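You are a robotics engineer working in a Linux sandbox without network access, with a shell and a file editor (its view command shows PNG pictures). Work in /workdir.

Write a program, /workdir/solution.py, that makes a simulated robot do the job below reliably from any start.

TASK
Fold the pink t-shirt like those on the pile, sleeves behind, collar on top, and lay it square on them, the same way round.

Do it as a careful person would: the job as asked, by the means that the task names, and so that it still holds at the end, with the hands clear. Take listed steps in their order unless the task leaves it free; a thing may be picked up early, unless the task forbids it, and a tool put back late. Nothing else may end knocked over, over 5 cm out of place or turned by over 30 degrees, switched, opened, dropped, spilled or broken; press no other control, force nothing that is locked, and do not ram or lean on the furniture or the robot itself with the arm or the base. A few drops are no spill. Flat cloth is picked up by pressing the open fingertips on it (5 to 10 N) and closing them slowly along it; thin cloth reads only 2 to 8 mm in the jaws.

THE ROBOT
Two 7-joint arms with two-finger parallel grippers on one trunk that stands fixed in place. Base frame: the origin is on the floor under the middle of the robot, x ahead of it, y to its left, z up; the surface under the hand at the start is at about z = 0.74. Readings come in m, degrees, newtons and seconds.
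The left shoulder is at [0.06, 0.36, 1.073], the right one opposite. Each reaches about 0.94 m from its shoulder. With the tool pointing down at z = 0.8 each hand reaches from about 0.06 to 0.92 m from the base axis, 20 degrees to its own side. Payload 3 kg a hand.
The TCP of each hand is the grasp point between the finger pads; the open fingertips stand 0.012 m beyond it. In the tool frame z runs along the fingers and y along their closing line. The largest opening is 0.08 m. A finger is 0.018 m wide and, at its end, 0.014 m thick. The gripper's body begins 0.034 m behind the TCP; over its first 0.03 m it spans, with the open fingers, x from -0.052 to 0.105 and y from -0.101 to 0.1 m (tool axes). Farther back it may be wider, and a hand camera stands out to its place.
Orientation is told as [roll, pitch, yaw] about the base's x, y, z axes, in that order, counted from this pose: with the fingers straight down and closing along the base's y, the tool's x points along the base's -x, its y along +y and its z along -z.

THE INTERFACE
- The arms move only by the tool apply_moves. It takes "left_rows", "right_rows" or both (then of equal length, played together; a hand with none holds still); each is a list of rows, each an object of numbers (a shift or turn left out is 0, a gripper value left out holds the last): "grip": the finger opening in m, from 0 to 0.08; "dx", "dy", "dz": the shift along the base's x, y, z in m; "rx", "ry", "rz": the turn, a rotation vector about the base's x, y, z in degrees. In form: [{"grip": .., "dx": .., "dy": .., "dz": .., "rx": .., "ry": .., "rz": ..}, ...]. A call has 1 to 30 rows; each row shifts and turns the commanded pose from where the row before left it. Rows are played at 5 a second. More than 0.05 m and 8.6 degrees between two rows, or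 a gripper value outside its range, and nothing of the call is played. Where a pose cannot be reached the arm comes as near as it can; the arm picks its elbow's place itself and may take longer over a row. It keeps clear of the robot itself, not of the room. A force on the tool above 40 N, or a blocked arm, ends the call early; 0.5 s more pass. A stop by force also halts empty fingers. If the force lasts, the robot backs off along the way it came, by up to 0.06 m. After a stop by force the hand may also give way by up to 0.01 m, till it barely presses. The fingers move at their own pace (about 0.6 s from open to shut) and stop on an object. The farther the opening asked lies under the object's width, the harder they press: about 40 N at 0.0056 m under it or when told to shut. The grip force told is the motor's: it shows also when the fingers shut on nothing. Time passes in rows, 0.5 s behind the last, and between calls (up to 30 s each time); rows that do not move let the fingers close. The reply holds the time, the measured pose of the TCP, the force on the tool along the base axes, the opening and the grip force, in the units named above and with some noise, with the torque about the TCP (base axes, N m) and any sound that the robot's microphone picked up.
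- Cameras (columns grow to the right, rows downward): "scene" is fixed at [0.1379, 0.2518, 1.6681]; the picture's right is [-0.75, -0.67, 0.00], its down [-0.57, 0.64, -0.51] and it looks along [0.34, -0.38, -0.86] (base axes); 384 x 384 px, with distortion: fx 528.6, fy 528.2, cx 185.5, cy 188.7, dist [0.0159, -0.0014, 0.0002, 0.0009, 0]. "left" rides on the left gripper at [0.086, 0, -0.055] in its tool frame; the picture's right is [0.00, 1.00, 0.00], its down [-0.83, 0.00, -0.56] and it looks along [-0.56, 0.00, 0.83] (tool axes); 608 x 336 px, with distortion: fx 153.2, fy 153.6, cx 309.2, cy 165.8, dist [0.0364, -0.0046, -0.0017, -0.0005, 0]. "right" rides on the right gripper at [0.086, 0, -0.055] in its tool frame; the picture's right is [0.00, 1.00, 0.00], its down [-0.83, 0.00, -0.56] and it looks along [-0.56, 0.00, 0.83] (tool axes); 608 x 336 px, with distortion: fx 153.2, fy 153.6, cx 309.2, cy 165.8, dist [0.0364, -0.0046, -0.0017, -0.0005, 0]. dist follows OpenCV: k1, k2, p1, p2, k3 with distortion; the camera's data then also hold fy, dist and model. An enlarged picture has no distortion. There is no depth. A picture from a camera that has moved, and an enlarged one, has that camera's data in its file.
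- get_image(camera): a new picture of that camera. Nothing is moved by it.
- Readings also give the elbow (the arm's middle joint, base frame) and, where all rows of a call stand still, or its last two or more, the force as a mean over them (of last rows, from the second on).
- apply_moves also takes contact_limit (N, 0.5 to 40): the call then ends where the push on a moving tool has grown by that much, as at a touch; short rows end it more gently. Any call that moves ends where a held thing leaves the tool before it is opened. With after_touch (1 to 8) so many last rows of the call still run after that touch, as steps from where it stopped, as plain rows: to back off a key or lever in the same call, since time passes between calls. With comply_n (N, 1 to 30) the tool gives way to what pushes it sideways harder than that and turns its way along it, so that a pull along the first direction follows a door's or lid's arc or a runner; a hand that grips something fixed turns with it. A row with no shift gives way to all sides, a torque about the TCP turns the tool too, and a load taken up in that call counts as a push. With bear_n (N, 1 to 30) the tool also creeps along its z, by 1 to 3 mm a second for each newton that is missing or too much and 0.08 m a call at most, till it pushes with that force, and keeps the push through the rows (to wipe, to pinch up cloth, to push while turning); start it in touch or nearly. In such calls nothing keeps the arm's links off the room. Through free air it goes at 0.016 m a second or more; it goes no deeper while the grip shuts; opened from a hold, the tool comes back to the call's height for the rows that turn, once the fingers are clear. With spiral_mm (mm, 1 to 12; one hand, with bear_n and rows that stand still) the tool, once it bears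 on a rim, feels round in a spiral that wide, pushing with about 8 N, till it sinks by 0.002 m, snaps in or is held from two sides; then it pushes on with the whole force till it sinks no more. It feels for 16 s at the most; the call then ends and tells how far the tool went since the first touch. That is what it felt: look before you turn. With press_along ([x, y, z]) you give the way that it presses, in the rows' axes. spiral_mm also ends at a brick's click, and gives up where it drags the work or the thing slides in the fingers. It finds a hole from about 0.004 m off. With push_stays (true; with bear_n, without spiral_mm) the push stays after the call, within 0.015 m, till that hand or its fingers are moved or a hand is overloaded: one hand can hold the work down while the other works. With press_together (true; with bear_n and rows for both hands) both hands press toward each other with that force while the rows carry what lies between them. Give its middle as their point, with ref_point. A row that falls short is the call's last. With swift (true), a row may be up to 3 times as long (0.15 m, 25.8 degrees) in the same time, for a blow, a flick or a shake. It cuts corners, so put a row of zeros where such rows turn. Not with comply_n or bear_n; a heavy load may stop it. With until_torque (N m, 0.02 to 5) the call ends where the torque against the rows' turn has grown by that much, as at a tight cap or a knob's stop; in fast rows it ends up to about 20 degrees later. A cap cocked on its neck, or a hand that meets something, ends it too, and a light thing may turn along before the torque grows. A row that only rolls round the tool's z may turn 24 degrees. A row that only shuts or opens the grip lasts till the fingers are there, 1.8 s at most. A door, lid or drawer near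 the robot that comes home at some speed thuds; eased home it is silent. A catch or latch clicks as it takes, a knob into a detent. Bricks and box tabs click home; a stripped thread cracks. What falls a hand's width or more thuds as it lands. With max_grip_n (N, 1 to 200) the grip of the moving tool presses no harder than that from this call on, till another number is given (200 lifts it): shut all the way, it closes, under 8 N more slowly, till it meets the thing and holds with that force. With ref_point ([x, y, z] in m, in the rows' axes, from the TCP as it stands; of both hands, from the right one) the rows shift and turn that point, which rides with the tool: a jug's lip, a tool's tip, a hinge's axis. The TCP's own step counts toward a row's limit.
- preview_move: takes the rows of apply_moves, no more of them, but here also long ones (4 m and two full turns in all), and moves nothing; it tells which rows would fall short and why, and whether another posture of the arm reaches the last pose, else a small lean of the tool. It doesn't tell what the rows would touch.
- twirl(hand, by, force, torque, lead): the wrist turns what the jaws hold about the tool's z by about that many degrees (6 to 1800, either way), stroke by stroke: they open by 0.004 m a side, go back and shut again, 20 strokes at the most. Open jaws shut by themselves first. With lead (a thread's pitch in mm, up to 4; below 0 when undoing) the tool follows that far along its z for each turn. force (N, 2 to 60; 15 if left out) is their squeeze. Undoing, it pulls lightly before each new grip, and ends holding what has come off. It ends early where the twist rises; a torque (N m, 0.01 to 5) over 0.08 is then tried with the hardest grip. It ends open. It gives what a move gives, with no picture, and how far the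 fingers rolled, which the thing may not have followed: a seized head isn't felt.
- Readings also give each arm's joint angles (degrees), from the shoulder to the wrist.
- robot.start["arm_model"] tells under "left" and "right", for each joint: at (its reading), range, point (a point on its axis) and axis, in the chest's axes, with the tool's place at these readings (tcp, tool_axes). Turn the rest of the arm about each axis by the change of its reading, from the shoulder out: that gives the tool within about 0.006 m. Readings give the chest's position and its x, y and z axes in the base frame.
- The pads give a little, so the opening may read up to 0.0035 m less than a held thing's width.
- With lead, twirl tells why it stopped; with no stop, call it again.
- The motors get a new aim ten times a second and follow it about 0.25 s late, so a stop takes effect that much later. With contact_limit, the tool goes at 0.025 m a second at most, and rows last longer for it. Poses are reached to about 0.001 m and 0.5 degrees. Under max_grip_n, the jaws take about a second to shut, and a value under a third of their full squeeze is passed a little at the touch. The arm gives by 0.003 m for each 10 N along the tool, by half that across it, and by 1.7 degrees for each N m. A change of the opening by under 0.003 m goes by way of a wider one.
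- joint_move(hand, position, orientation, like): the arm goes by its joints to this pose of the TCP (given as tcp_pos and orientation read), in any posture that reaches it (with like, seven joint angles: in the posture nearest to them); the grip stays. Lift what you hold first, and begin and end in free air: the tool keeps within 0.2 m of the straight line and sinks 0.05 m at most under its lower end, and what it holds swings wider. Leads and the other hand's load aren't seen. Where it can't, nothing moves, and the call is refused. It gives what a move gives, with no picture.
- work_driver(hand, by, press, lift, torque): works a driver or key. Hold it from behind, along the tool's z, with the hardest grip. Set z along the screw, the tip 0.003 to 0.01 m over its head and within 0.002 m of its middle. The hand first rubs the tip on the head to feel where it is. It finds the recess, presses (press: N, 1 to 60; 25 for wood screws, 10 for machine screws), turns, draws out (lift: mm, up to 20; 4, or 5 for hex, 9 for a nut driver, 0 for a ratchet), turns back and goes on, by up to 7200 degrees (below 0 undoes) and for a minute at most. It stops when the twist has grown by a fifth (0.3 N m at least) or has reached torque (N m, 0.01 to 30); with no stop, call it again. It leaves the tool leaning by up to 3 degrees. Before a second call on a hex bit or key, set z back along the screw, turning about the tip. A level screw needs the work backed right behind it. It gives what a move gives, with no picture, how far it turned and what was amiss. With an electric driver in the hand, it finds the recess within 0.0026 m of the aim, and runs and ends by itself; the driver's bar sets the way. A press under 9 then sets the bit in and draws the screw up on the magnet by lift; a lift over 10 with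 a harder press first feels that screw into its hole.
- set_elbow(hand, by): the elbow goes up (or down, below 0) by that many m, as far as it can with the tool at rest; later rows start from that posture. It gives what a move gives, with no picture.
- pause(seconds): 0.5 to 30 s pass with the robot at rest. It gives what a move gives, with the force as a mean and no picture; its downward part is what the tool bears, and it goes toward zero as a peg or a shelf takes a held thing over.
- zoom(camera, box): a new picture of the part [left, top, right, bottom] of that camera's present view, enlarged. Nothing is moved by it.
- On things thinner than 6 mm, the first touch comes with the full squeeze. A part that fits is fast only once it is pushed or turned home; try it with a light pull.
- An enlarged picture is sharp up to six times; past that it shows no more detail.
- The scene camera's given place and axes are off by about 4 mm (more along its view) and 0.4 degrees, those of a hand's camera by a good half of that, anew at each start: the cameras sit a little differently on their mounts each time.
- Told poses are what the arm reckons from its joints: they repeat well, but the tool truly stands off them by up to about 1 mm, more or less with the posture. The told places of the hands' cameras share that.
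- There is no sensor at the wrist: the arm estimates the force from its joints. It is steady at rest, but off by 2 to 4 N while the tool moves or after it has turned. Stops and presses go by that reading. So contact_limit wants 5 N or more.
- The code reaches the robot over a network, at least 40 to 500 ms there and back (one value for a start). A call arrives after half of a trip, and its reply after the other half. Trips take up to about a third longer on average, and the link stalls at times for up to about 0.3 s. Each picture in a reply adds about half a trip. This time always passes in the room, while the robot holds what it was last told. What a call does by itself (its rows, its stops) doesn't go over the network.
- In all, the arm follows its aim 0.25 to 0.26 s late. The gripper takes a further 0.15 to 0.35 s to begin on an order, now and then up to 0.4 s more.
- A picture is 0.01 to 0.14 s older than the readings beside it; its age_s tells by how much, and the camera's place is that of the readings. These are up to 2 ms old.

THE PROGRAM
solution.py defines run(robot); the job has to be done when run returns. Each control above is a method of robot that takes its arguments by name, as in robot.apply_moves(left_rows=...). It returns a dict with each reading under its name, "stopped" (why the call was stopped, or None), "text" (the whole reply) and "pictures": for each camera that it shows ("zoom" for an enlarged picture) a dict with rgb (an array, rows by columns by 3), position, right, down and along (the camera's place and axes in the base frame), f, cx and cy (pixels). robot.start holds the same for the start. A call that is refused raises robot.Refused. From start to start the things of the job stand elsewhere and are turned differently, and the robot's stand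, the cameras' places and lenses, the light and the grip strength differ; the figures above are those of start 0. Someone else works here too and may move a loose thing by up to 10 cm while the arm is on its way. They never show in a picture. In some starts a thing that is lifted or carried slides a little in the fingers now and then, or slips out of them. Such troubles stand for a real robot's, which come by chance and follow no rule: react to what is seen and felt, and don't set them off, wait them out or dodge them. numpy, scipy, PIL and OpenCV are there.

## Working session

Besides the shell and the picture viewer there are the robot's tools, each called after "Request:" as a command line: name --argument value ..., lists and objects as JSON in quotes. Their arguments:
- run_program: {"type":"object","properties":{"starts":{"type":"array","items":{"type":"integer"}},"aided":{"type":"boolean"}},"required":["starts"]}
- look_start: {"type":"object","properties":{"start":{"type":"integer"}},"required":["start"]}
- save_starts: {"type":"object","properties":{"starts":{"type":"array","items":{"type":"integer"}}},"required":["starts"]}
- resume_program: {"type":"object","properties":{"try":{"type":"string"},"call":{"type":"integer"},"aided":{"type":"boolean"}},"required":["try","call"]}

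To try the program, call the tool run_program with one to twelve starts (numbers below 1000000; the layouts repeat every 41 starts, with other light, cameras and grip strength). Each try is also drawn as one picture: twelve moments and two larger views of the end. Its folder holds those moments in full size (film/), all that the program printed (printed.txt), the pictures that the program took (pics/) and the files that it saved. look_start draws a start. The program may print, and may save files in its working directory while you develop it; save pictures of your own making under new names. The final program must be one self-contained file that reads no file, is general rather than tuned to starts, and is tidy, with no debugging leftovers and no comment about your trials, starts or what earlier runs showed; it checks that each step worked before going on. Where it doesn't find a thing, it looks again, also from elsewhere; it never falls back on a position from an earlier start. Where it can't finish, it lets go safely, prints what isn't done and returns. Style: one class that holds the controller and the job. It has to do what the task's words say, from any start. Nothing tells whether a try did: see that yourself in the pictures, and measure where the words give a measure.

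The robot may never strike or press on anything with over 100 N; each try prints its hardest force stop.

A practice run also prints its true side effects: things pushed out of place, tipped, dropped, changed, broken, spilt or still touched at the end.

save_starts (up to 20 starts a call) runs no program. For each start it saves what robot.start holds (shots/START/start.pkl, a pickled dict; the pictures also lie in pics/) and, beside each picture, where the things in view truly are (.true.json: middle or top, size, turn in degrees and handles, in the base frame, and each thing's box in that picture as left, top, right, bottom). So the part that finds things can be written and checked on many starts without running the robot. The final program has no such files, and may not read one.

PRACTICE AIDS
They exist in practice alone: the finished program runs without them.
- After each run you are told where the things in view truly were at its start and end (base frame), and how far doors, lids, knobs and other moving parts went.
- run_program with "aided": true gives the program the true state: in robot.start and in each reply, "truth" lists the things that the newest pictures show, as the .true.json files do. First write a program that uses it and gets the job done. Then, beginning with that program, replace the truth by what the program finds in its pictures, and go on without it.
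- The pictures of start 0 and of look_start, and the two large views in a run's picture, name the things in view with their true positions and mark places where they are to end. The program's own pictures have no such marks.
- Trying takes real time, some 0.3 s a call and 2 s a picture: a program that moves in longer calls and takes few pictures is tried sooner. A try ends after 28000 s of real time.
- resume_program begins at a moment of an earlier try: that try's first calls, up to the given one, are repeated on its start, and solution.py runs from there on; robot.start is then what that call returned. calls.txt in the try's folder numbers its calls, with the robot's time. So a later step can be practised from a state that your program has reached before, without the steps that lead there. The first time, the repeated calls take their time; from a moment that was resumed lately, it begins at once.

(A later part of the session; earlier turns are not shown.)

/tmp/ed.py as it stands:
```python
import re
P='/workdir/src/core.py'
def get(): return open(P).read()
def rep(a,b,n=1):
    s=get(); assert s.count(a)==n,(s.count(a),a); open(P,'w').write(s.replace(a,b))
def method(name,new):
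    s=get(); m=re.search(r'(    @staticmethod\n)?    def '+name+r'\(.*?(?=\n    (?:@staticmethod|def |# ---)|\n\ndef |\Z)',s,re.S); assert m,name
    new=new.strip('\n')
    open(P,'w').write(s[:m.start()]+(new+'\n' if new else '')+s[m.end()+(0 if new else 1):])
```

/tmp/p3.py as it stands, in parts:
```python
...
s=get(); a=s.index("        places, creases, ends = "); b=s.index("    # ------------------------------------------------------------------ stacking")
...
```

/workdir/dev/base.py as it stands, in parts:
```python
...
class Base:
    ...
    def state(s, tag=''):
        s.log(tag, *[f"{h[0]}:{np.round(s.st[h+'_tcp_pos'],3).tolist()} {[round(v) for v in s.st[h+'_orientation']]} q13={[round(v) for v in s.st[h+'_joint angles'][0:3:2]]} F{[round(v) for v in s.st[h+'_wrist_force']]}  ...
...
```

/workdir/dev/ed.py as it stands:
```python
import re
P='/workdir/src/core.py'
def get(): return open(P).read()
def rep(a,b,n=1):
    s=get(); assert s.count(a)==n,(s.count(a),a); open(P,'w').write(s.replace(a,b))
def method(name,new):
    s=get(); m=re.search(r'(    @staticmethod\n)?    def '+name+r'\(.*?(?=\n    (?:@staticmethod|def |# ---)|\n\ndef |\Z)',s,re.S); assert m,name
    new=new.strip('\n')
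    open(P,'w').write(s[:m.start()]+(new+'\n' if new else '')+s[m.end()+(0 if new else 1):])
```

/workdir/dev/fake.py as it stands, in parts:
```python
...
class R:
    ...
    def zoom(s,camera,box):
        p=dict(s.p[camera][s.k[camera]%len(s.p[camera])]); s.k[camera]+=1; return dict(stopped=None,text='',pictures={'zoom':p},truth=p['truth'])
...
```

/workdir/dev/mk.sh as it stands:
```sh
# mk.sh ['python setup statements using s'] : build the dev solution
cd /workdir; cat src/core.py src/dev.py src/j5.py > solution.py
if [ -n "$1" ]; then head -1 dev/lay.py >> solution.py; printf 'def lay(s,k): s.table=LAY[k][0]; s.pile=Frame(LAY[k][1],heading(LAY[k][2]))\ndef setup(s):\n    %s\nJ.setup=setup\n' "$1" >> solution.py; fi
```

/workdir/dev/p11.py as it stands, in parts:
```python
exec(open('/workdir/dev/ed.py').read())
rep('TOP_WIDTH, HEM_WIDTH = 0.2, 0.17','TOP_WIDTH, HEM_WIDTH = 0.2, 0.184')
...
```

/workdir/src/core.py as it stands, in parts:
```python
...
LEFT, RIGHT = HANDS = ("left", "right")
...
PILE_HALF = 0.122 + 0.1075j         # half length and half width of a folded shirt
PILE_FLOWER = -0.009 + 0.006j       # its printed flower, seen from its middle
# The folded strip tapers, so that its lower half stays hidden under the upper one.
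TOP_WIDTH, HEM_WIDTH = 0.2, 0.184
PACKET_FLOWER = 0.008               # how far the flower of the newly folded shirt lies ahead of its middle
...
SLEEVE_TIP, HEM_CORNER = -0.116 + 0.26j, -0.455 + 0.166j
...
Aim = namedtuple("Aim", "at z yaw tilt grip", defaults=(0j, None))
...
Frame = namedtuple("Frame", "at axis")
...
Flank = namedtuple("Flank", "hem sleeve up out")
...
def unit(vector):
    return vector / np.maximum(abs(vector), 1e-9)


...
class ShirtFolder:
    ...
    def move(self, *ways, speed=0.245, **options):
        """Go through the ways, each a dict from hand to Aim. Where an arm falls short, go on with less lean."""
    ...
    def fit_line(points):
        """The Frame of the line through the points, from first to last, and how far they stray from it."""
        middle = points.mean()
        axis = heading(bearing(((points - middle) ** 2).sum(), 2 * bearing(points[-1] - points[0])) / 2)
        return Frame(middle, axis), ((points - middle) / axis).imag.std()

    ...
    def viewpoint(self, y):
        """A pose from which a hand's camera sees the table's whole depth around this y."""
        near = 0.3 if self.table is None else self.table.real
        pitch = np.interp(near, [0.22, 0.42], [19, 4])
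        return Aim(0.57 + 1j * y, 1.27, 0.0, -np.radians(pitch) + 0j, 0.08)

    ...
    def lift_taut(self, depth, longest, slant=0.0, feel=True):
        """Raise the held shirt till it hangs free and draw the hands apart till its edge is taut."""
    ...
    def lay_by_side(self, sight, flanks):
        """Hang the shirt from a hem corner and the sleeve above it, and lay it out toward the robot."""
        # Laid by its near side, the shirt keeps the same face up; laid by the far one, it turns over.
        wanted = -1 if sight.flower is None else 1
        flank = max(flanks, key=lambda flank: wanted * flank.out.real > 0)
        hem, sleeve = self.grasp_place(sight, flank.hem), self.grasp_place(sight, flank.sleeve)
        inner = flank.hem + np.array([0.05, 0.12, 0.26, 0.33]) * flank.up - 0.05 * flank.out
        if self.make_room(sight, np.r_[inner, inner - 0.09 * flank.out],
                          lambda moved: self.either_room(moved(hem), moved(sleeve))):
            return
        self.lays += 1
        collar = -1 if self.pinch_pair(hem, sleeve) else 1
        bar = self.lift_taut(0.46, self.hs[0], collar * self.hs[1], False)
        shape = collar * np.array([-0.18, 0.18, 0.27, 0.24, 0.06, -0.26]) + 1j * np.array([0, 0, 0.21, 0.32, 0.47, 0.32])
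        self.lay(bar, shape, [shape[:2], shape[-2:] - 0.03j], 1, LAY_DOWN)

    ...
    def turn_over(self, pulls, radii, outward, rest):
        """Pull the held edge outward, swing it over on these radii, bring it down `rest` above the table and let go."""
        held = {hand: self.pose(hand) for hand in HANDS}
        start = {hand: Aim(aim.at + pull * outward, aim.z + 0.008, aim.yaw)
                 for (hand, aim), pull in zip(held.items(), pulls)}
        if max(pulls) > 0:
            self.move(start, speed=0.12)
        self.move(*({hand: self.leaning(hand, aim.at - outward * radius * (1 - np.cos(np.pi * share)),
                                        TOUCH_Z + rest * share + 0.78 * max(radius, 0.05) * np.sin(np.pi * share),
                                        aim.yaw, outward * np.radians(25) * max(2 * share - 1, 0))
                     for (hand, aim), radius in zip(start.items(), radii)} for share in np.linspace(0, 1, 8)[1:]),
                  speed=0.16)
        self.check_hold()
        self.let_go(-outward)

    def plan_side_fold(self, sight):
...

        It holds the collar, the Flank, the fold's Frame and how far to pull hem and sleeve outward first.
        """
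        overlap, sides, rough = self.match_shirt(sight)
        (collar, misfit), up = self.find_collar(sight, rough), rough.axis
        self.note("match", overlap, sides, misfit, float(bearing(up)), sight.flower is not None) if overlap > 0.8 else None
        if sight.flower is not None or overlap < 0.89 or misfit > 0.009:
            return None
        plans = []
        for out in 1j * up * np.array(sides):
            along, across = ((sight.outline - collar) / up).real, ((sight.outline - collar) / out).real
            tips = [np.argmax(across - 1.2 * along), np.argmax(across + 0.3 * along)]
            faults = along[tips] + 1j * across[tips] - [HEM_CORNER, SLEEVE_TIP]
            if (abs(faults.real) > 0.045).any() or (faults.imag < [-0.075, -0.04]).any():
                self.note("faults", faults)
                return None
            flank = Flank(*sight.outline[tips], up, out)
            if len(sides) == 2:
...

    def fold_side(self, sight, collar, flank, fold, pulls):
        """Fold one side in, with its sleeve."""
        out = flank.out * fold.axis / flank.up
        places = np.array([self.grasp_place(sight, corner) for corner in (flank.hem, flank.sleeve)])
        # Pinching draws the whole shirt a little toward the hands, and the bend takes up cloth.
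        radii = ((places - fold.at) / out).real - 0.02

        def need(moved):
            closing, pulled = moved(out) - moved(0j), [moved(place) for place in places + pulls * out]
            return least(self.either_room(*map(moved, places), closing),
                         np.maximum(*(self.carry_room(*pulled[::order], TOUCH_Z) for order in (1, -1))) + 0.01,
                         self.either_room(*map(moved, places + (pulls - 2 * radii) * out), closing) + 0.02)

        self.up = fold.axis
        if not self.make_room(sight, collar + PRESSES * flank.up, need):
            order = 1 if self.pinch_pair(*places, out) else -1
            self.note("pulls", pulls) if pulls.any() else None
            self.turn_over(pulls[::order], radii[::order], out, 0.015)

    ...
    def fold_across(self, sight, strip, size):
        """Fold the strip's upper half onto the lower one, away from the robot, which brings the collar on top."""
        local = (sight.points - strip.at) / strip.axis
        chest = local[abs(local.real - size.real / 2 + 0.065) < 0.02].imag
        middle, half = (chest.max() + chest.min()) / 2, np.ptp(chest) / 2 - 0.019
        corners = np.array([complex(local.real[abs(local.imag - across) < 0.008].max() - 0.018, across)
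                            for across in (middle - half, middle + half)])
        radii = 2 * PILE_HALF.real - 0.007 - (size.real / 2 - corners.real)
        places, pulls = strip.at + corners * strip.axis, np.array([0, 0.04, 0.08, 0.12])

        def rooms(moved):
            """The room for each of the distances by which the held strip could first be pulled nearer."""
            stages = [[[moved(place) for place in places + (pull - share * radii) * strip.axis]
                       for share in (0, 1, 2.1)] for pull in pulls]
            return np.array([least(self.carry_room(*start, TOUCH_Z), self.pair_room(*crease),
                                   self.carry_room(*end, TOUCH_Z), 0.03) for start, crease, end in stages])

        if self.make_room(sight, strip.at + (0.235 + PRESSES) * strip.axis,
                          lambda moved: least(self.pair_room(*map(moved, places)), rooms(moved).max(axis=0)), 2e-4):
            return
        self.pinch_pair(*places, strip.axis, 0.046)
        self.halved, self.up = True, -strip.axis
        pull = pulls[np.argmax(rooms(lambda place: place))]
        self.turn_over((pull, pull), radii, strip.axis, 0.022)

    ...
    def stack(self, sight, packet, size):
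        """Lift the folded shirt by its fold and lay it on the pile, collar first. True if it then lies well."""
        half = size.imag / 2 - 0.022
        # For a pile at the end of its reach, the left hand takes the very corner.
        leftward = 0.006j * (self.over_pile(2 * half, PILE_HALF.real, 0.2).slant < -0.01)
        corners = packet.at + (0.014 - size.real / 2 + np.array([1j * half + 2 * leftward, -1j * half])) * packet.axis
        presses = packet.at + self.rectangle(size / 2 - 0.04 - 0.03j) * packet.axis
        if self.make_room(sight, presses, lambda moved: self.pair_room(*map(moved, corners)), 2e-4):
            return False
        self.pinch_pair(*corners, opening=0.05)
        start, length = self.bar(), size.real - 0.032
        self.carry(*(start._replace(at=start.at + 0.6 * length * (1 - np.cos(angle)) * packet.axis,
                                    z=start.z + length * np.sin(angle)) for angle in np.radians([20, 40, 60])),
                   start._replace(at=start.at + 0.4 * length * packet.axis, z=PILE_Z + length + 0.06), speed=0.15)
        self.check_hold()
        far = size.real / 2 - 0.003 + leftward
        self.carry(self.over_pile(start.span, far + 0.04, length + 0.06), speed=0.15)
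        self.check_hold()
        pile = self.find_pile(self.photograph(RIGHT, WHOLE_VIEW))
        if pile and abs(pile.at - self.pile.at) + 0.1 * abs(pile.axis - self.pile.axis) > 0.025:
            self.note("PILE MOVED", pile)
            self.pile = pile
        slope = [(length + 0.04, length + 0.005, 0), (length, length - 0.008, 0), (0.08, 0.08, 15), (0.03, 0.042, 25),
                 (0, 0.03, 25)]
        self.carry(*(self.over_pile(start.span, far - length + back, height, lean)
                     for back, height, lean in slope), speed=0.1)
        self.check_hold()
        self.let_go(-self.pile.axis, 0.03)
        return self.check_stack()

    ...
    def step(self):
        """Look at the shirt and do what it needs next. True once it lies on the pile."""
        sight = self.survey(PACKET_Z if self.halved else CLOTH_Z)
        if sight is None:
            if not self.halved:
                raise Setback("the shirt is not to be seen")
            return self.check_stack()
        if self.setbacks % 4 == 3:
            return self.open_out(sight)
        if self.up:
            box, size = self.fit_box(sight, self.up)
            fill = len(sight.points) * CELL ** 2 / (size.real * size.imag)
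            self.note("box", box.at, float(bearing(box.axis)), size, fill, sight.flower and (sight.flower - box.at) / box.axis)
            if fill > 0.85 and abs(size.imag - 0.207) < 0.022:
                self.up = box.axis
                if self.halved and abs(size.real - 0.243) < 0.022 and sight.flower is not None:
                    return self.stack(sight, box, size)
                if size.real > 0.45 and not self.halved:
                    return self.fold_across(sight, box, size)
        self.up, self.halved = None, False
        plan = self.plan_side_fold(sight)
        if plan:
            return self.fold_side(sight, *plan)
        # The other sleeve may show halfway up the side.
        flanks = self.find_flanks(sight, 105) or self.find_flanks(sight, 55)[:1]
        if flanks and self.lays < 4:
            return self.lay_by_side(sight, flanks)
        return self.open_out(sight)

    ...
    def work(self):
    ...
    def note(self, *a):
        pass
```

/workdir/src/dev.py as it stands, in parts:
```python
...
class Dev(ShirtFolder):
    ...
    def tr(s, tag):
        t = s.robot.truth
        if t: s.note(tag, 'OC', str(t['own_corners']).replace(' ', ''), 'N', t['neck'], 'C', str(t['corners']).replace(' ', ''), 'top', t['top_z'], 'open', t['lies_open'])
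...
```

View /workdir/m.png

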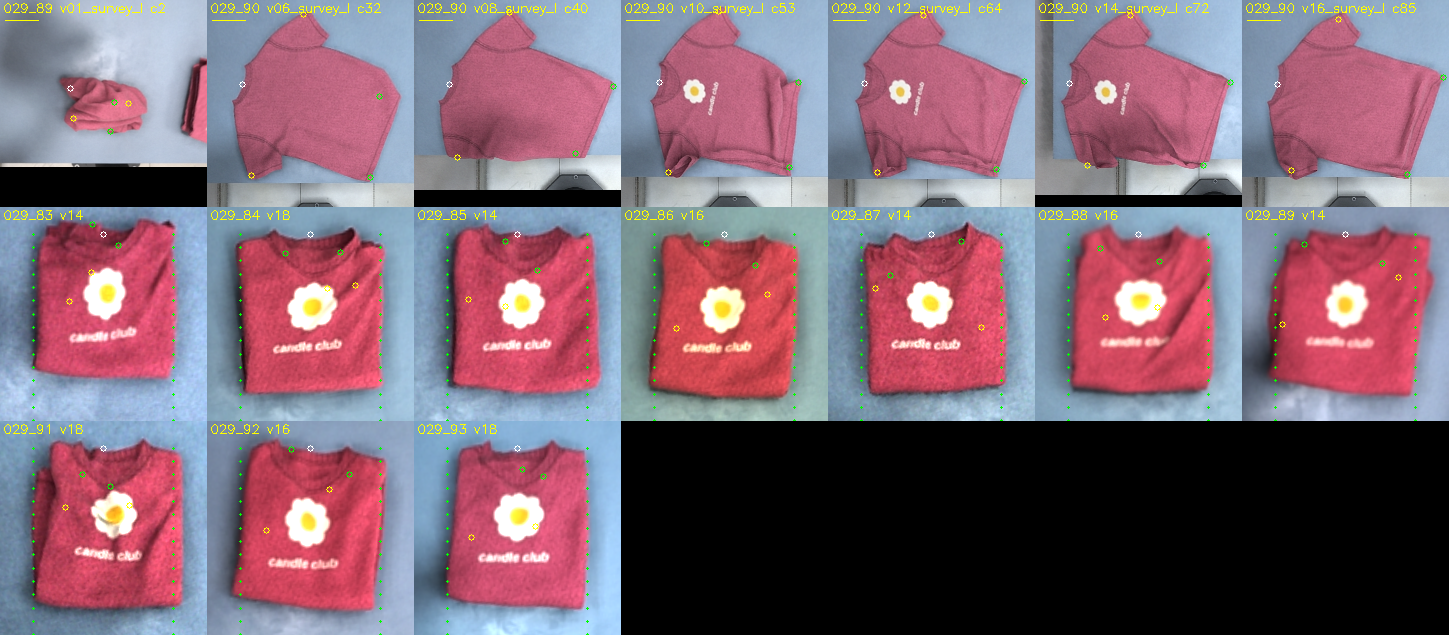

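View /workdir/runs/029_start87/film.png

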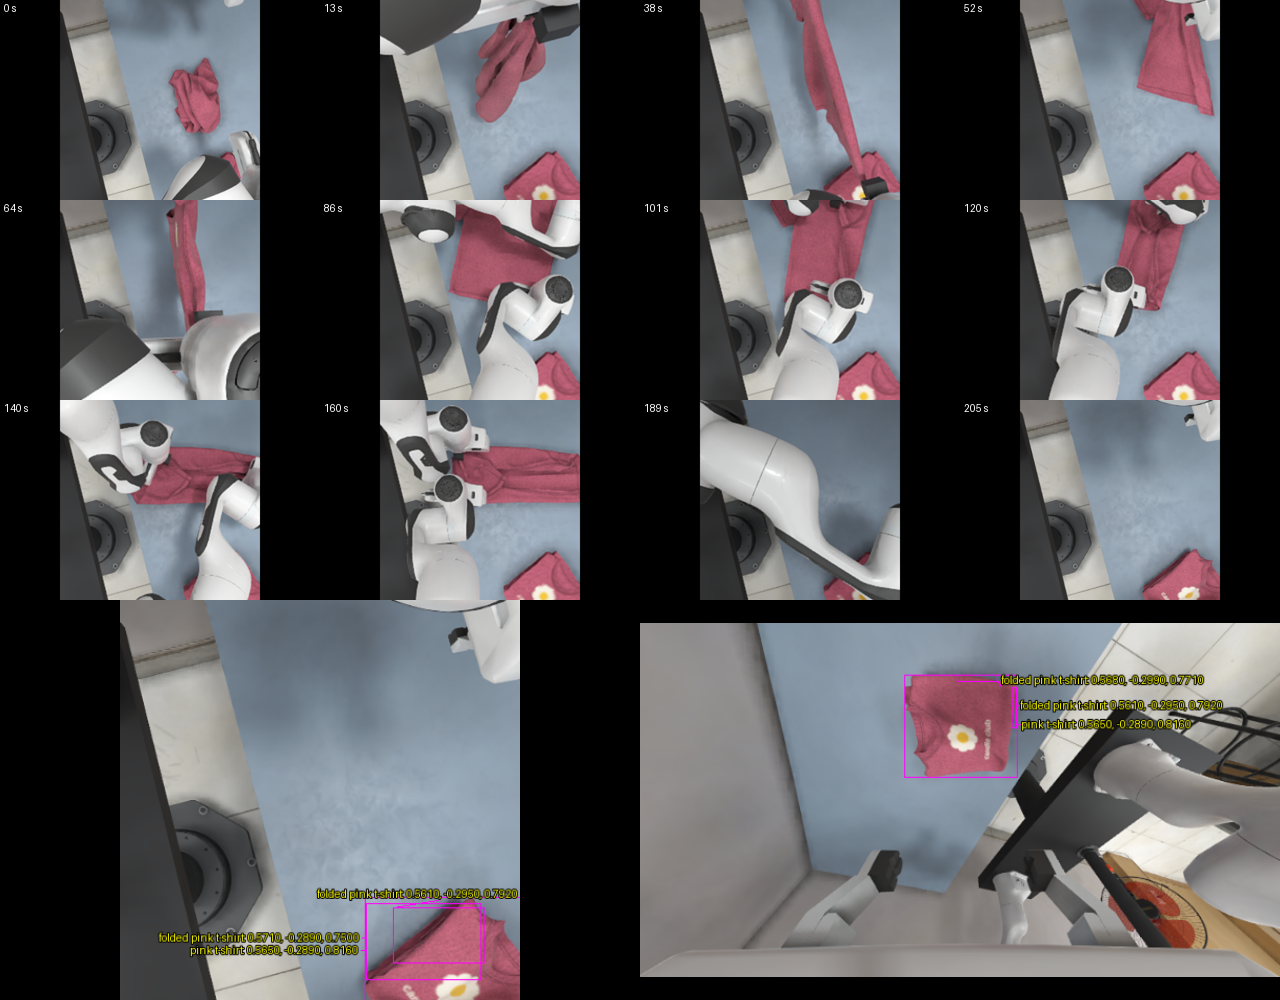

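```bash
cd /workdir && ls runs/029_start87/film; cp src/core.py src/core_029.py && cat > dev/p12.py <<'E'
exec(open('/workdir/dev/ed.py').read())
rep('''# The folded strip tapers, so that its lower half stays hidden under the upper one.
TOP_WIDTH, HEM_WIDTH = 0.2, 0.184''','''# The folded strip is narrower than the pile, as its ends spread on the way there; the hem has to stay hidden.
TOP_WIDTH, HEM_WIDTH = 0.192, 0.182''')
old=get(); a=old.index('        plans = []\n        for out in 1j * up * np.array(sides):'); b=old.index('    def fold_side(')
open(P,'w').write(old[:a]+'''        # The side nearest to the robot comes last in this loop, and is the one to fold.
        for out in np.sort(1j * up * np.array(sides))[::-1]:
            along, across = ((sight.outline - collar) / up).real, ((sight.outline - collar) / out).real
            tips = [np.argmax(across - 1.2 * along), np.argmax(across + 0.3 * along)]
            faults = along[tips] + 1j * across[tips] - [HEM_CORNER, SLEEVE_TIP]
            if (abs(faults.real) > 0.045).any() or (faults.imag < [-0.075, -0.04]).any():
                self.note("faults", faults)
                return None
        flank = Flank(*sight.outline[tips], up, out)
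        if len(sides) == 2:
            low = flank.hem - (HEM_CORNER.imag - HEM_WIDTH / 2 + 0.008) * out
            high = flank.sleeve - (SLEEVE_TIP.imag + max(faults[1].imag, -0.004) - TOP_WIDTH / 2 + 0.009) * out
            return collar, flank, Frame(low, unit(high - low)), np.clip(0.01 - faults.imag, 0.01, 0.045)
        folded = (across < 0) & (along > -0.42) & (along < -0.06)
        edge, stray = self.fit_line(sight.outline[folded][np.argsort(along[folded])])
        half = ((collar - edge.at) / edge.axis * up / out).real
        self.note("edge", stray, half)
        if stray > 0.007 or not 0.075 < half < 0.122:
            return None
        # A hem corner that lies nearer than it should is ruffled, and has that much slack.
        corner = (flank.hem - edge.at) / edge.axis
        slack = max(HEM_CORNER.imag + HEM_WIDTH / 2 - abs(corner.imag) - 0.014, 0)
        low = edge.at + corner.real * edge.axis + (HEM_WIDTH - slack / 2) * out
        high = collar + np.clip(half, TOP_WIDTH - half, TOP_WIDTH + 0.008 - half) * out
        return collar, flank, Frame(low, unit(high - low)), np.zeros(2)

'''+old[b:])
rep('''        radii = ((places - fold.at) / out).real - 0.02
''','''        # The sleeve is drawn toward the hem, which tucks the shoulder in.
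        radii = ((places - fold.at) / out).real - 0.02 + np.array([0, 0.0075]) * fold.axis / out
''')
rep('0.78 * max(radius, 0.05)','0.78 * max(radius.real, 0.05)')
rep('radii = 2 * PILE_HALF.real - 0.007 - (size.real / 2 - corners.real)','radii = 2 * PILE_HALF.real - (size.real / 2 - corners.real)')
rep('far = size.real / 2 - 0.003 + leftward','far = size.real / 2 - 0.007 + leftward')
rep('abs(size.imag - 0.207) < 0.022','abs(size.imag - 0.205) < 0.027')
rep('abs(size.real - 0.243) < 0.022','abs(size.real - 0.247) < 0.022')
rep('bar = self.lift_taut(0.46, self.hs[0], collar * self.hs[1], False)','bar = self.lift_taut(0.46, 0.342, collar * (0.05 if self.lays == 1 else 0.02), False)')
E
python dev/p12.py; cat > src/j5.py <<'E'
class J(Dev):
    limit = 260
    def check_stack(s):
        if not s.stackings:
            s.move({LEFT: s.viewpoint(0.17), RIGHT: Aim(s.pile.at, 1.0, 0.0)})
            s.move({LEFT: Aim(s.pile.at + 0.27j, 0.90, -90, -0.7j, 0.08)}); p = s.robot.zoom(camera='left', box=[214, 110, 404, 215])['pictures']['zoom']; cv2.imwrite('side.png', p['rgb'][..., ::-1])
        return super().check_stack()
    def job(s):
        s.setup(); s.work(); s.tr('end')
    def setup(s): pass
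def run(robot): J(robot).job()
def true_up(s):
    s.robot.get_image(camera='left'); t = s.robot.truth; s.up = unit(complex(*t['neck'][:2]) - complex(*t['centre'][:2])); s.limit = s.state['t'] + 75
E
bash dev/mk.sh 's.limit=225' && d=runs/028_start49; timeout 500 python dev/fake.py $d/v03*r.pkl $d/v{01,04,06,08,10,12,14,16}*l.pkl | cut -c1-110| grep -v "pinch\|survey" | tail -22
```

```text
00_0s.png
01_13s.png
02_38s.png
03_52s.png
04_64s.png
05_86s.png
06_101s.png
07_120s.png
08_140s.png
09_160s.png
10_189s.png
11_205s.png
[43 t=75 w=2] edge 0.001 0.098
[43 t=75 w=2] need -0.101
[43 t=75 w=3] slide (-0.1+0.02j) 15.0 0.025 0.01 span 0.31 goal (-0.087+0.02j) 15.0 0.025
[51 t=87 w=3] box (0.612+0.082j) 86.003 (0.473+0.364j) 0.75 None
[51 t=87 w=3] match 0.938 (-1,) 0.005 90.0 False
[51 t=87 w=3] edge 0.002 0.104
[60 t=102 w=3] box (0.552+0.083j) 90.256 (0.489+0.197j) 0.92 None
[60 t=102 w=3] need -0.133
[60 t=102 w=4] slide (0.138-0.08j) 75.0 0.01 0.002 span 0.329 goal (0.15+0j) 75.0 0.01
[68 t=118 w=5] box (0.703-0.022j) 164.564 (0.494+0.198j) 0.917 None
[78 t=137 w=5] box (0.705-0.038j) -11.328 (0.245+0.201j) 0.9 (0.008+0.001j)
[92 t=167 w=5] stack 0.002 (-0.023+0.014j) 2.276 [-0.02  -0.     0.003 -0.015]
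[95 t=171 w=5] SETBACK the shirt did not lie square on the pile
[108 t=193 w=6] lay (0.46+0.11j) 90 1 room 0.038 cloth 0.018 stroke 0.45
[114 t=206 w=6] match 0.937 (1, -1) 0.005 72.0 False
[117 t=212 w=6] pulls [0.035 0.021]
[124 t=222 w=6] box (0.712+0.056j) 72.196 (0.475+0.359j) 0.746 None
[124 t=222 w=6] match 0.934 (-1,) 0.004 73.5 False
[124 t=222 w=6] edge 0.001 0.098
[124 t=222 w=6] need -0.101
[124 t=222 w=7] slide (-0.1+0.02j) 15.0 0.025 0.01 span 0.31 goal (-0.087+0.02j) 15.0 0.025
The shirt is not folded and stacked: the shirt did not lie square on the pile
```

Request:
run_program --starts '[94,95,96,97,98,99,100,101,127,129,131,132]' --aided true

```text
start 94: the program ran to its end; ended at 258 s after 111 calls; force stops 0; side effects: none; picture: runs/030_start94/film.png
truly, at the start (base frame, m): pink t-shirt middle [0.523, -0.015, 0.765], its own corners (two of the hem, then the upper outer ends) [[0.437, -0.019, 0.742], [0.522, -0.048, 0.754], [0.496, 0.084, 0.741], [0.51, -0.088, 0.741]], the middle of its top edge [0.585, 0.076, 0.743], 19% lying open; folded pink t-shirt middle [0.536, -0.408, 0.792], turned -93.0 degrees; folded pink t-shirt middle [0.538, -0.415, 0.771], turned -92.0 degrees; folded pink t-shirt middle [0.544, -0.412, 0.75], turned -94.0 degrees
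truly, at the end (base frame, m): pink t-shirt middle [0.536, -0.405, 0.815], its own corners (two of the hem, then the upper outer ends) [[0.609, -0.395, 0.827], [0.628, -0.463, 0.813], [0.592, -0.381, 0.824], [0.543, -0.36, 0.812]], the middle of its top edge [0.656, -0.406, 0.802], 28% lying open; folded pink t-shirt middle [0.536, -0.408, 0.792], turned -93.0 degrees; folded pink t-shirt middle [0.538, -0.415, 0.771], turned -92.0 degrees; folded pink t-shirt middle [0.544, -0.412, 0.75], turned -94.0 degrees

start 95: the program ran to its end; ended at 259 s after 99 calls; force stops 0; side effects: none; picture: runs/030_start95/film.png
truly, at the start (base frame, m): pink t-shirt middle [0.515, 0.048, 0.765], its own corners (two of the hem, then the upper outer ends) [[0.434, 0.02, 0.742], [0.524, 0.016, 0.754], [0.462, 0.135, 0.741], [0.524, -0.027, 0.741]], the middle of its top edge [0.55, 0.152, 0.743], 19% lying open; folded pink t-shirt middle [0.486, -0.29, 0.792], turned -105.0 degrees; folded pink t-shirt middle [0.487, -0.303, 0.771], turned -104.0 degrees; folded pink t-shirt middle [0.494, -0.297, 0.75], turned -107.0 degrees
truly, at the end (base frame, m): pink t-shirt middle [0.485, -0.292, 0.815], its own corners (two of the hem, then the upper outer ends) [[0.588, -0.325, 0.817], [0.552, -0.381, 0.811], [0.533, -0.298, 0.822], [0.504, -0.245, 0.812]], the middle of its top edge [0.604, -0.321, 0.813], 28% lying open; folded pink t-shirt middle [0.486, -0.29, 0.792], turned -105.0 degrees; folded pink t-shirt middle [0.487, -0.303, 0.771], turned -104.0 degrees; folded pink t-shirt middle [0.494, -0.297, 0.75], turned -107.0 degrees

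start 96: the program ran to its end; ended at 233 s after 86 calls; force stops 0; side effects: none; picture: runs/030_start96/film.png
truly, at the start (base frame, m): pink t-shirt middle [0.48, 0.045, 0.765], its own corners (two of the hem, then the upper outer ends) [[0.395, 0.034, 0.742], [0.482, 0.012, 0.754], [0.446, 0.141, 0.741], [0.474, -0.03, 0.741]], the middle of its top edge [0.535, 0.14, 0.743], 19% lying open; folded pink t-shirt middle [0.49, -0.347, 0.792], turned -80.0 degrees; folded pink t-shirt middle [0.496, -0.348, 0.771], turned -79.0 degrees; folded pink t-shirt middle [0.501, -0.341, 0.75], turned -81.0 degrees
truly, at the end (base frame, m): pink t-shirt middle [0.484, -0.351, 0.814], its own corners (two of the hem, then the upper outer ends) [[0.556, -0.279, 0.807], [0.535, -0.359, 0.808], [0.553, -0.316, 0.819], [0.552, -0.359, 0.811]], the middle of its top edge [0.621, -0.345, 0.793], 31% lying open; folded pink t-shirt middle [0.489, -0.348, 0.792], turned -80.0 degrees; folded pink t-shirt middle [0.496, -0.348, 0.771], turned -79.0 degrees; folded pink t-shirt middle [0.501, -0.341, 0.75], turned -81.0 degrees

start 97: the program ran to its end; ended at 233 s after 102 calls; force stops 0; side effects: none; picture: runs/030_start97/film.png
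truly, at the start (base frame, m): pink t-shirt middle [0.551, 0.096, 0.765], its own corners (two of the hem, then the upper outer ends) [[0.465, 0.099, 0.742], [0.547, 0.063, 0.754], [0.532, 0.196, 0.741], [0.532, 0.023, 0.741]], the middle of its top edge [0.62, 0.181, 0.743], 19% lying open; folded pink t-shirt middle [0.589, -0.202, 0.792], turned -96.0 degrees; folded pink t-shirt middle [0.591, -0.213, 0.771], turned -95.0 degrees; folded pink t-shirt middle [0.597, -0.21, 0.75], turned -97.0 degrees
truly, at the end (base frame, m): pink t-shirt middle [0.595, 0.107, 0.779], its own corners (two of the hem, then the upper outer ends) [[0.668, 0.098, 0.744], [0.613, 0.113, 0.785], [0.615, 0.108, 0.798], [0.608, 0.123, 0.808]], the middle of its top edge [0.628, 0.114, 0.771], 15% lying open; folded pink t-shirt middle [0.589, -0.202, 0.792], turned -96.0 degrees; folded pink t-shirt middle [0.591, -0.213, 0.771], turned -95.0 degrees; folded pink t-shirt middle [0.597, -0.21, 0.75], turned -97.0 degrees
The shirt is not folded and stacked: the shirt did not lie square on the pile

start 98: the program ran to its end; ended at 210 s after 92 calls; force stops 0; side effects: none; picture: runs/030_start98/film.png
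truly, at the start (base frame, m): pink t-shirt middle [0.634, 0.033, 0.765], its own corners (two of the hem, then the upper outer ends) [[0.554, 0.064, 0.742], [0.62, 0.003, 0.754], [0.65, 0.134, 0.741], [0.592, -0.029, 0.741]], the middle of its top edge [0.728, 0.089, 0.743], 19% lying open; folded pink t-shirt middle [0.632, -0.379, 0.792], turned -86.0 degrees; folded pink t-shirt middle [0.639, -0.382, 0.771], turned -85.0 degrees; folded pink t-shirt middle [0.644, -0.377, 0.75], turned -88.0 degrees
truly, at the end (base frame, m): pink t-shirt middle [0.632, -0.382, 0.814], its own corners (two of the hem, then the upper outer ends) [[0.729, -0.313, 0.81], [0.713, -0.436, 0.815], [0.703, -0.377, 0.808], [0.627, -0.314, 0.813]], the middle of its top edge [0.755, -0.349, 0.8], 31% lying open; folded pink t-shirt middle [0.632, -0.379, 0.792], turned -86.0 degrees; folded pink t-shirt middle [0.639, -0.382, 0.771], turned -85.0 degrees; folded pink t-shirt middle [0.644, -0.377, 0.75], turned -88.0 degrees

start 99: the program ran to its end; ended at 196 s after 84 calls; force stops 0; side effects: none; picture: runs/030_start99/film.png
truly, at the start (base frame, m): pink t-shirt middle [0.6, 0.016, 0.765], its own corners (two of the hem, then the upper outer ends) [[0.521, 0.049, 0.742], [0.585, -0.014, 0.754], [0.619, 0.116, 0.741], [0.557, -0.045, 0.741]], the middle of its top edge [0.696, 0.07, 0.743], 19% lying open; folded pink t-shirt middle [0.656, -0.258, 0.792], turned -82.0 degrees; folded pink t-shirt middle [0.662, -0.258, 0.771], turned -80.0 degrees; folded pink t-shirt middle [0.667, -0.251, 0.75], turned -83.0 degrees
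truly, at the end (base frame, m): pink t-shirt middle [0.65, -0.253, 0.815], its own corners (two of the hem, then the upper outer ends) [[0.762, -0.222, 0.809], [0.741, -0.289, 0.811], [0.688, -0.23, 0.812], [0.647, -0.253, 0.813]], the middle of its top edge [0.77, -0.217, 0.809], 29% lying open; folded pink t-shirt middle [0.656, -0.258, 0.792], turned -82.0 degrees; folded pink t-shirt middle [0.662, -0.258, 0.771], turned -80.0 degrees; folded pink t-shirt middle [0.667, -0.251, 0.75], turned -83.0 degrees

start 100: the program ran to its end; ended at 216 s after 93 calls; force stops 0; side effects: none; picture: runs/030_start100/film.png
truly, at the start (base frame, m): pink t-shirt middle [0.427, -0.015, 0.765], its own corners (two of the hem, then the upper outer ends) [[0.348, 0.019, 0.742], [0.412, -0.045, 0.754], [0.447, 0.085, 0.741], [0.383, -0.076, 0.741]], the middle of its top edge [0.523, 0.038, 0.743], 19% lying open; folded pink t-shirt middle [0.466, -0.461, 0.792], turned -85.0 degrees; folded pink t-shirt middle [0.473, -0.462, 0.771], turned -83.0 degrees; folded pink t-shirt middle [0.478, -0.457, 0.75], turned -86.0 degrees
truly, at the end (base frame, m): pink t-shirt middle [0.465, -0.46, 0.814], its own corners (two of the hem, then the upper outer ends) [[0.579, -0.422, 0.813], [0.577, -0.5, 0.812], [0.514, -0.446, 0.81], [0.447, -0.382, 0.813]], the middle of its top edge [0.578, -0.435, 0.813], 28% lying open; folded pink t-shirt middle [0.466, -0.461, 0.792], turned -84.0 degrees; folded pink t-shirt middle [0.473, -0.462, 0.771], turned -83.0 degrees; folded pink t-shirt middle [0.478, -0.457, 0.75], turned -86.0 degrees

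start 101: the program ran to its end; ended at 246 s after 100 calls; force stops 0; side effects: none; picture: runs/030_start101/film.png
truly, at the start (base frame, m): pink t-shirt middle [0.445, 0.036, 0.765], its own corners (two of the hem, then the upper outer ends) [[0.359, 0.034, 0.742], [0.443, 0.003, 0.754], [0.421, 0.136, 0.741], [0.431, -0.037, 0.741]], the middle of its top edge [0.51, 0.125, 0.743], 19% lying open; folded pink t-shirt middle [0.407, -0.331, 0.792], turned -93.0 degrees; folded pink t-shirt middle [0.409, -0.339, 0.771], turned -92.0 degrees; folded pink t-shirt middle [0.415, -0.336, 0.75], turned -95.0 degrees
truly, at the end (base frame, m): pink t-shirt middle [0.394, -0.334, 0.813], its own corners (two of the hem, then the upper outer ends) [[0.533, -0.306, 0.817], [0.484, -0.394, 0.812], [0.453, -0.321, 0.807], [0.386, -0.281, 0.812]], the middle of its top edge [0.513, -0.336, 0.811], 29% lying open; folded pink t-shirt middle [0.405, -0.33, 0.792], turned -94.0 degrees; folded pink t-shirt middle [0.409, -0.339, 0.771], turned -92.0 degrees; folded pink t-shirt middle [0.415, -0.336, 0.75], turned -95.0 degrees

start 127: the program ran to its end; ended at 246 s after 108 calls; force stops 0; side effects: none; picture: runs/030_start127/film.png
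truly, at the start (base frame, m): pink t-shirt middle [0.683, 0.035, 0.765], its own corners (two of the hem, then the upper outer ends) [[0.598, 0.023, 0.742], [0.686, 0.002, 0.754], [0.647, 0.13, 0.741], [0.678, -0.04, 0.741]], the middle of its top edge [0.737, 0.131, 0.743], 19% lying open; folded pink t-shirt middle [0.621, -0.265, 0.792], turned -68.0 degrees; folded pink t-shirt middle [0.628, -0.271, 0.771], turned -67.0 degrees; folded pink t-shirt middle [0.631, -0.262, 0.75], turned -70.0 degrees
truly, at the end (base frame, m): pink t-shirt middle [0.735, 0.135, 0.748], its own corners (two of the hem, then the upper outer ends) [[0.748, 0.428, 0.741], [0.704, 0.181, 0.742], [0.888, -0.012, 0.75], [0.5, 0.188, 0.742]], the middle of its top edge [0.661, -0.037, 0.742], 61% lying open; folded pink t-shirt middle [0.621, -0.265, 0.792], turned -68.0 degrees; folded pink t-shirt middle [0.628, -0.271, 0.771], turned -67.0 degrees; folded pink t-shirt middle [0.631, -0.262, 0.75], turned -70.0 degrees
The shirt is not folded and stacked: the shirt would not fold neatly

start 129: the program ran to its end; ended at 253 s after 92 calls; force stops 0; side effects: none; picture: runs/030_start129/film.png
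truly, at the start (base frame, m): pink t-shirt middle [0.636, -0.015, 0.765], its own corners (two of the hem, then the upper outer ends) [[0.55, -0.018, 0.742], [0.635, -0.048, 0.754], [0.61, 0.084, 0.741], [0.623, -0.088, 0.741]], the middle of its top edge [0.699, 0.075, 0.743], 19% lying open; folded pink t-shirt middle [0.703, -0.287, 0.792], turned -62.0 degrees; folded pink t-shirt middle [0.709, -0.292, 0.771], turned -61.0 degrees; folded pink t-shirt middle [0.712, -0.284, 0.75], turned -64.0 degrees
truly, at the end (base frame, m): pink t-shirt middle [0.7, -0.29, 0.815], its own corners (two of the hem, then the upper outer ends) [[0.765, -0.16, 0.813], [0.797, -0.305, 0.817], [0.743, -0.246, 0.807], [0.718, -0.234, 0.808]], the middle of its top edge [0.807, -0.23, 0.803], 30% lying open; folded pink t-shirt middle [0.703, -0.287, 0.792], turned -62.0 degrees; folded pink t-shirt middle [0.709, -0.292, 0.771], turned -61.0 degrees; folded pink t-shirt middle [0.712, -0.284, 0.75], turned -64.0 degrees

start 131: the program ran to its end; ended at 264 s after 108 calls; force stops 0; side effects: none; picture: runs/030_start131/film.png
truly, at the start (base frame, m): pink t-shirt middle [0.621, -0.025, 0.765], its own corners (two of the hem, then the upper outer ends) [[0.535, -0.027, 0.742], [0.619, -0.058, 0.754], [0.597, 0.074, 0.741], [0.606, -0.099, 0.741]], the middle of its top edge [0.686, 0.063, 0.743], 19% lying open; folded pink t-shirt middle [0.72, -0.419, 0.792], turned -66.0 degrees; folded pink t-shirt middle [0.726, -0.424, 0.771], turned -65.0 degrees; folded pink t-shirt middle [0.729, -0.416, 0.75], turned -67.0 degrees
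truly, at the end (base frame, m): pink t-shirt middle [0.714, 0.132, 0.75], its own corners (two of the hem, then the upper outer ends) [[0.54, 0.049, 0.749], [0.729, -0.176, 0.742], [0.584, 0.107, 0.741], [0.705, 0.368, 0.744]], the middle of its top edge [0.771, 0.306, 0.741], 42% lying open; folded pink t-shirt middle [0.72, -0.419, 0.792], turned -66.0 degrees; folded pink t-shirt middle [0.726, -0.424, 0.771], turned -65.0 degrees; folded pink t-shirt middle [0.729, -0.416, 0.75], turned -67.0 degrees
The shirt is not folded and stacked: the trailing shirt is not to be seen

start 132: the program ran to its end; ended at 266 s after 118 calls; force stops 0; side effects: none; picture: runs/030_start132/film.png
truly, at the start (base frame, m): pink t-shirt middle [0.559, 0.173, 0.765], its own corners (two of the hem, then the upper outer ends) [[0.475, 0.159, 0.742], [0.563, 0.141, 0.754], [0.521, 0.268, 0.741], [0.556, 0.099, 0.741]], the middle of its top edge [0.611, 0.27, 0.743], 19% lying open; folded pink t-shirt middle [0.558, -0.197, 0.792], turned -77.0 degrees; folded pink t-shirt middle [0.564, -0.197, 0.771], turned -76.0 degrees; folded pink t-shirt middle [0.569, -0.19, 0.75], turned -79.0 degrees
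truly, at the end (base frame, m): pink t-shirt middle [0.549, -0.201, 0.815], its own corners (two of the hem, then the upper outer ends) [[0.627, -0.163, 0.817], [0.605, -0.221, 0.82], [0.603, -0.186, 0.815], [0.569, -0.127, 0.811]], the middle of its top edge [0.682, -0.176, 0.802], 30% lying open; folded pink t-shirt middle [0.558, -0.197, 0.792], turned -77.0 degrees; folded pink t-shirt middle [0.564, -0.197, 0.771], turned -76.0 degrees; folded pink t-shirt middle [0.569, -0.19, 0.75], turned -79.0 degrees
```

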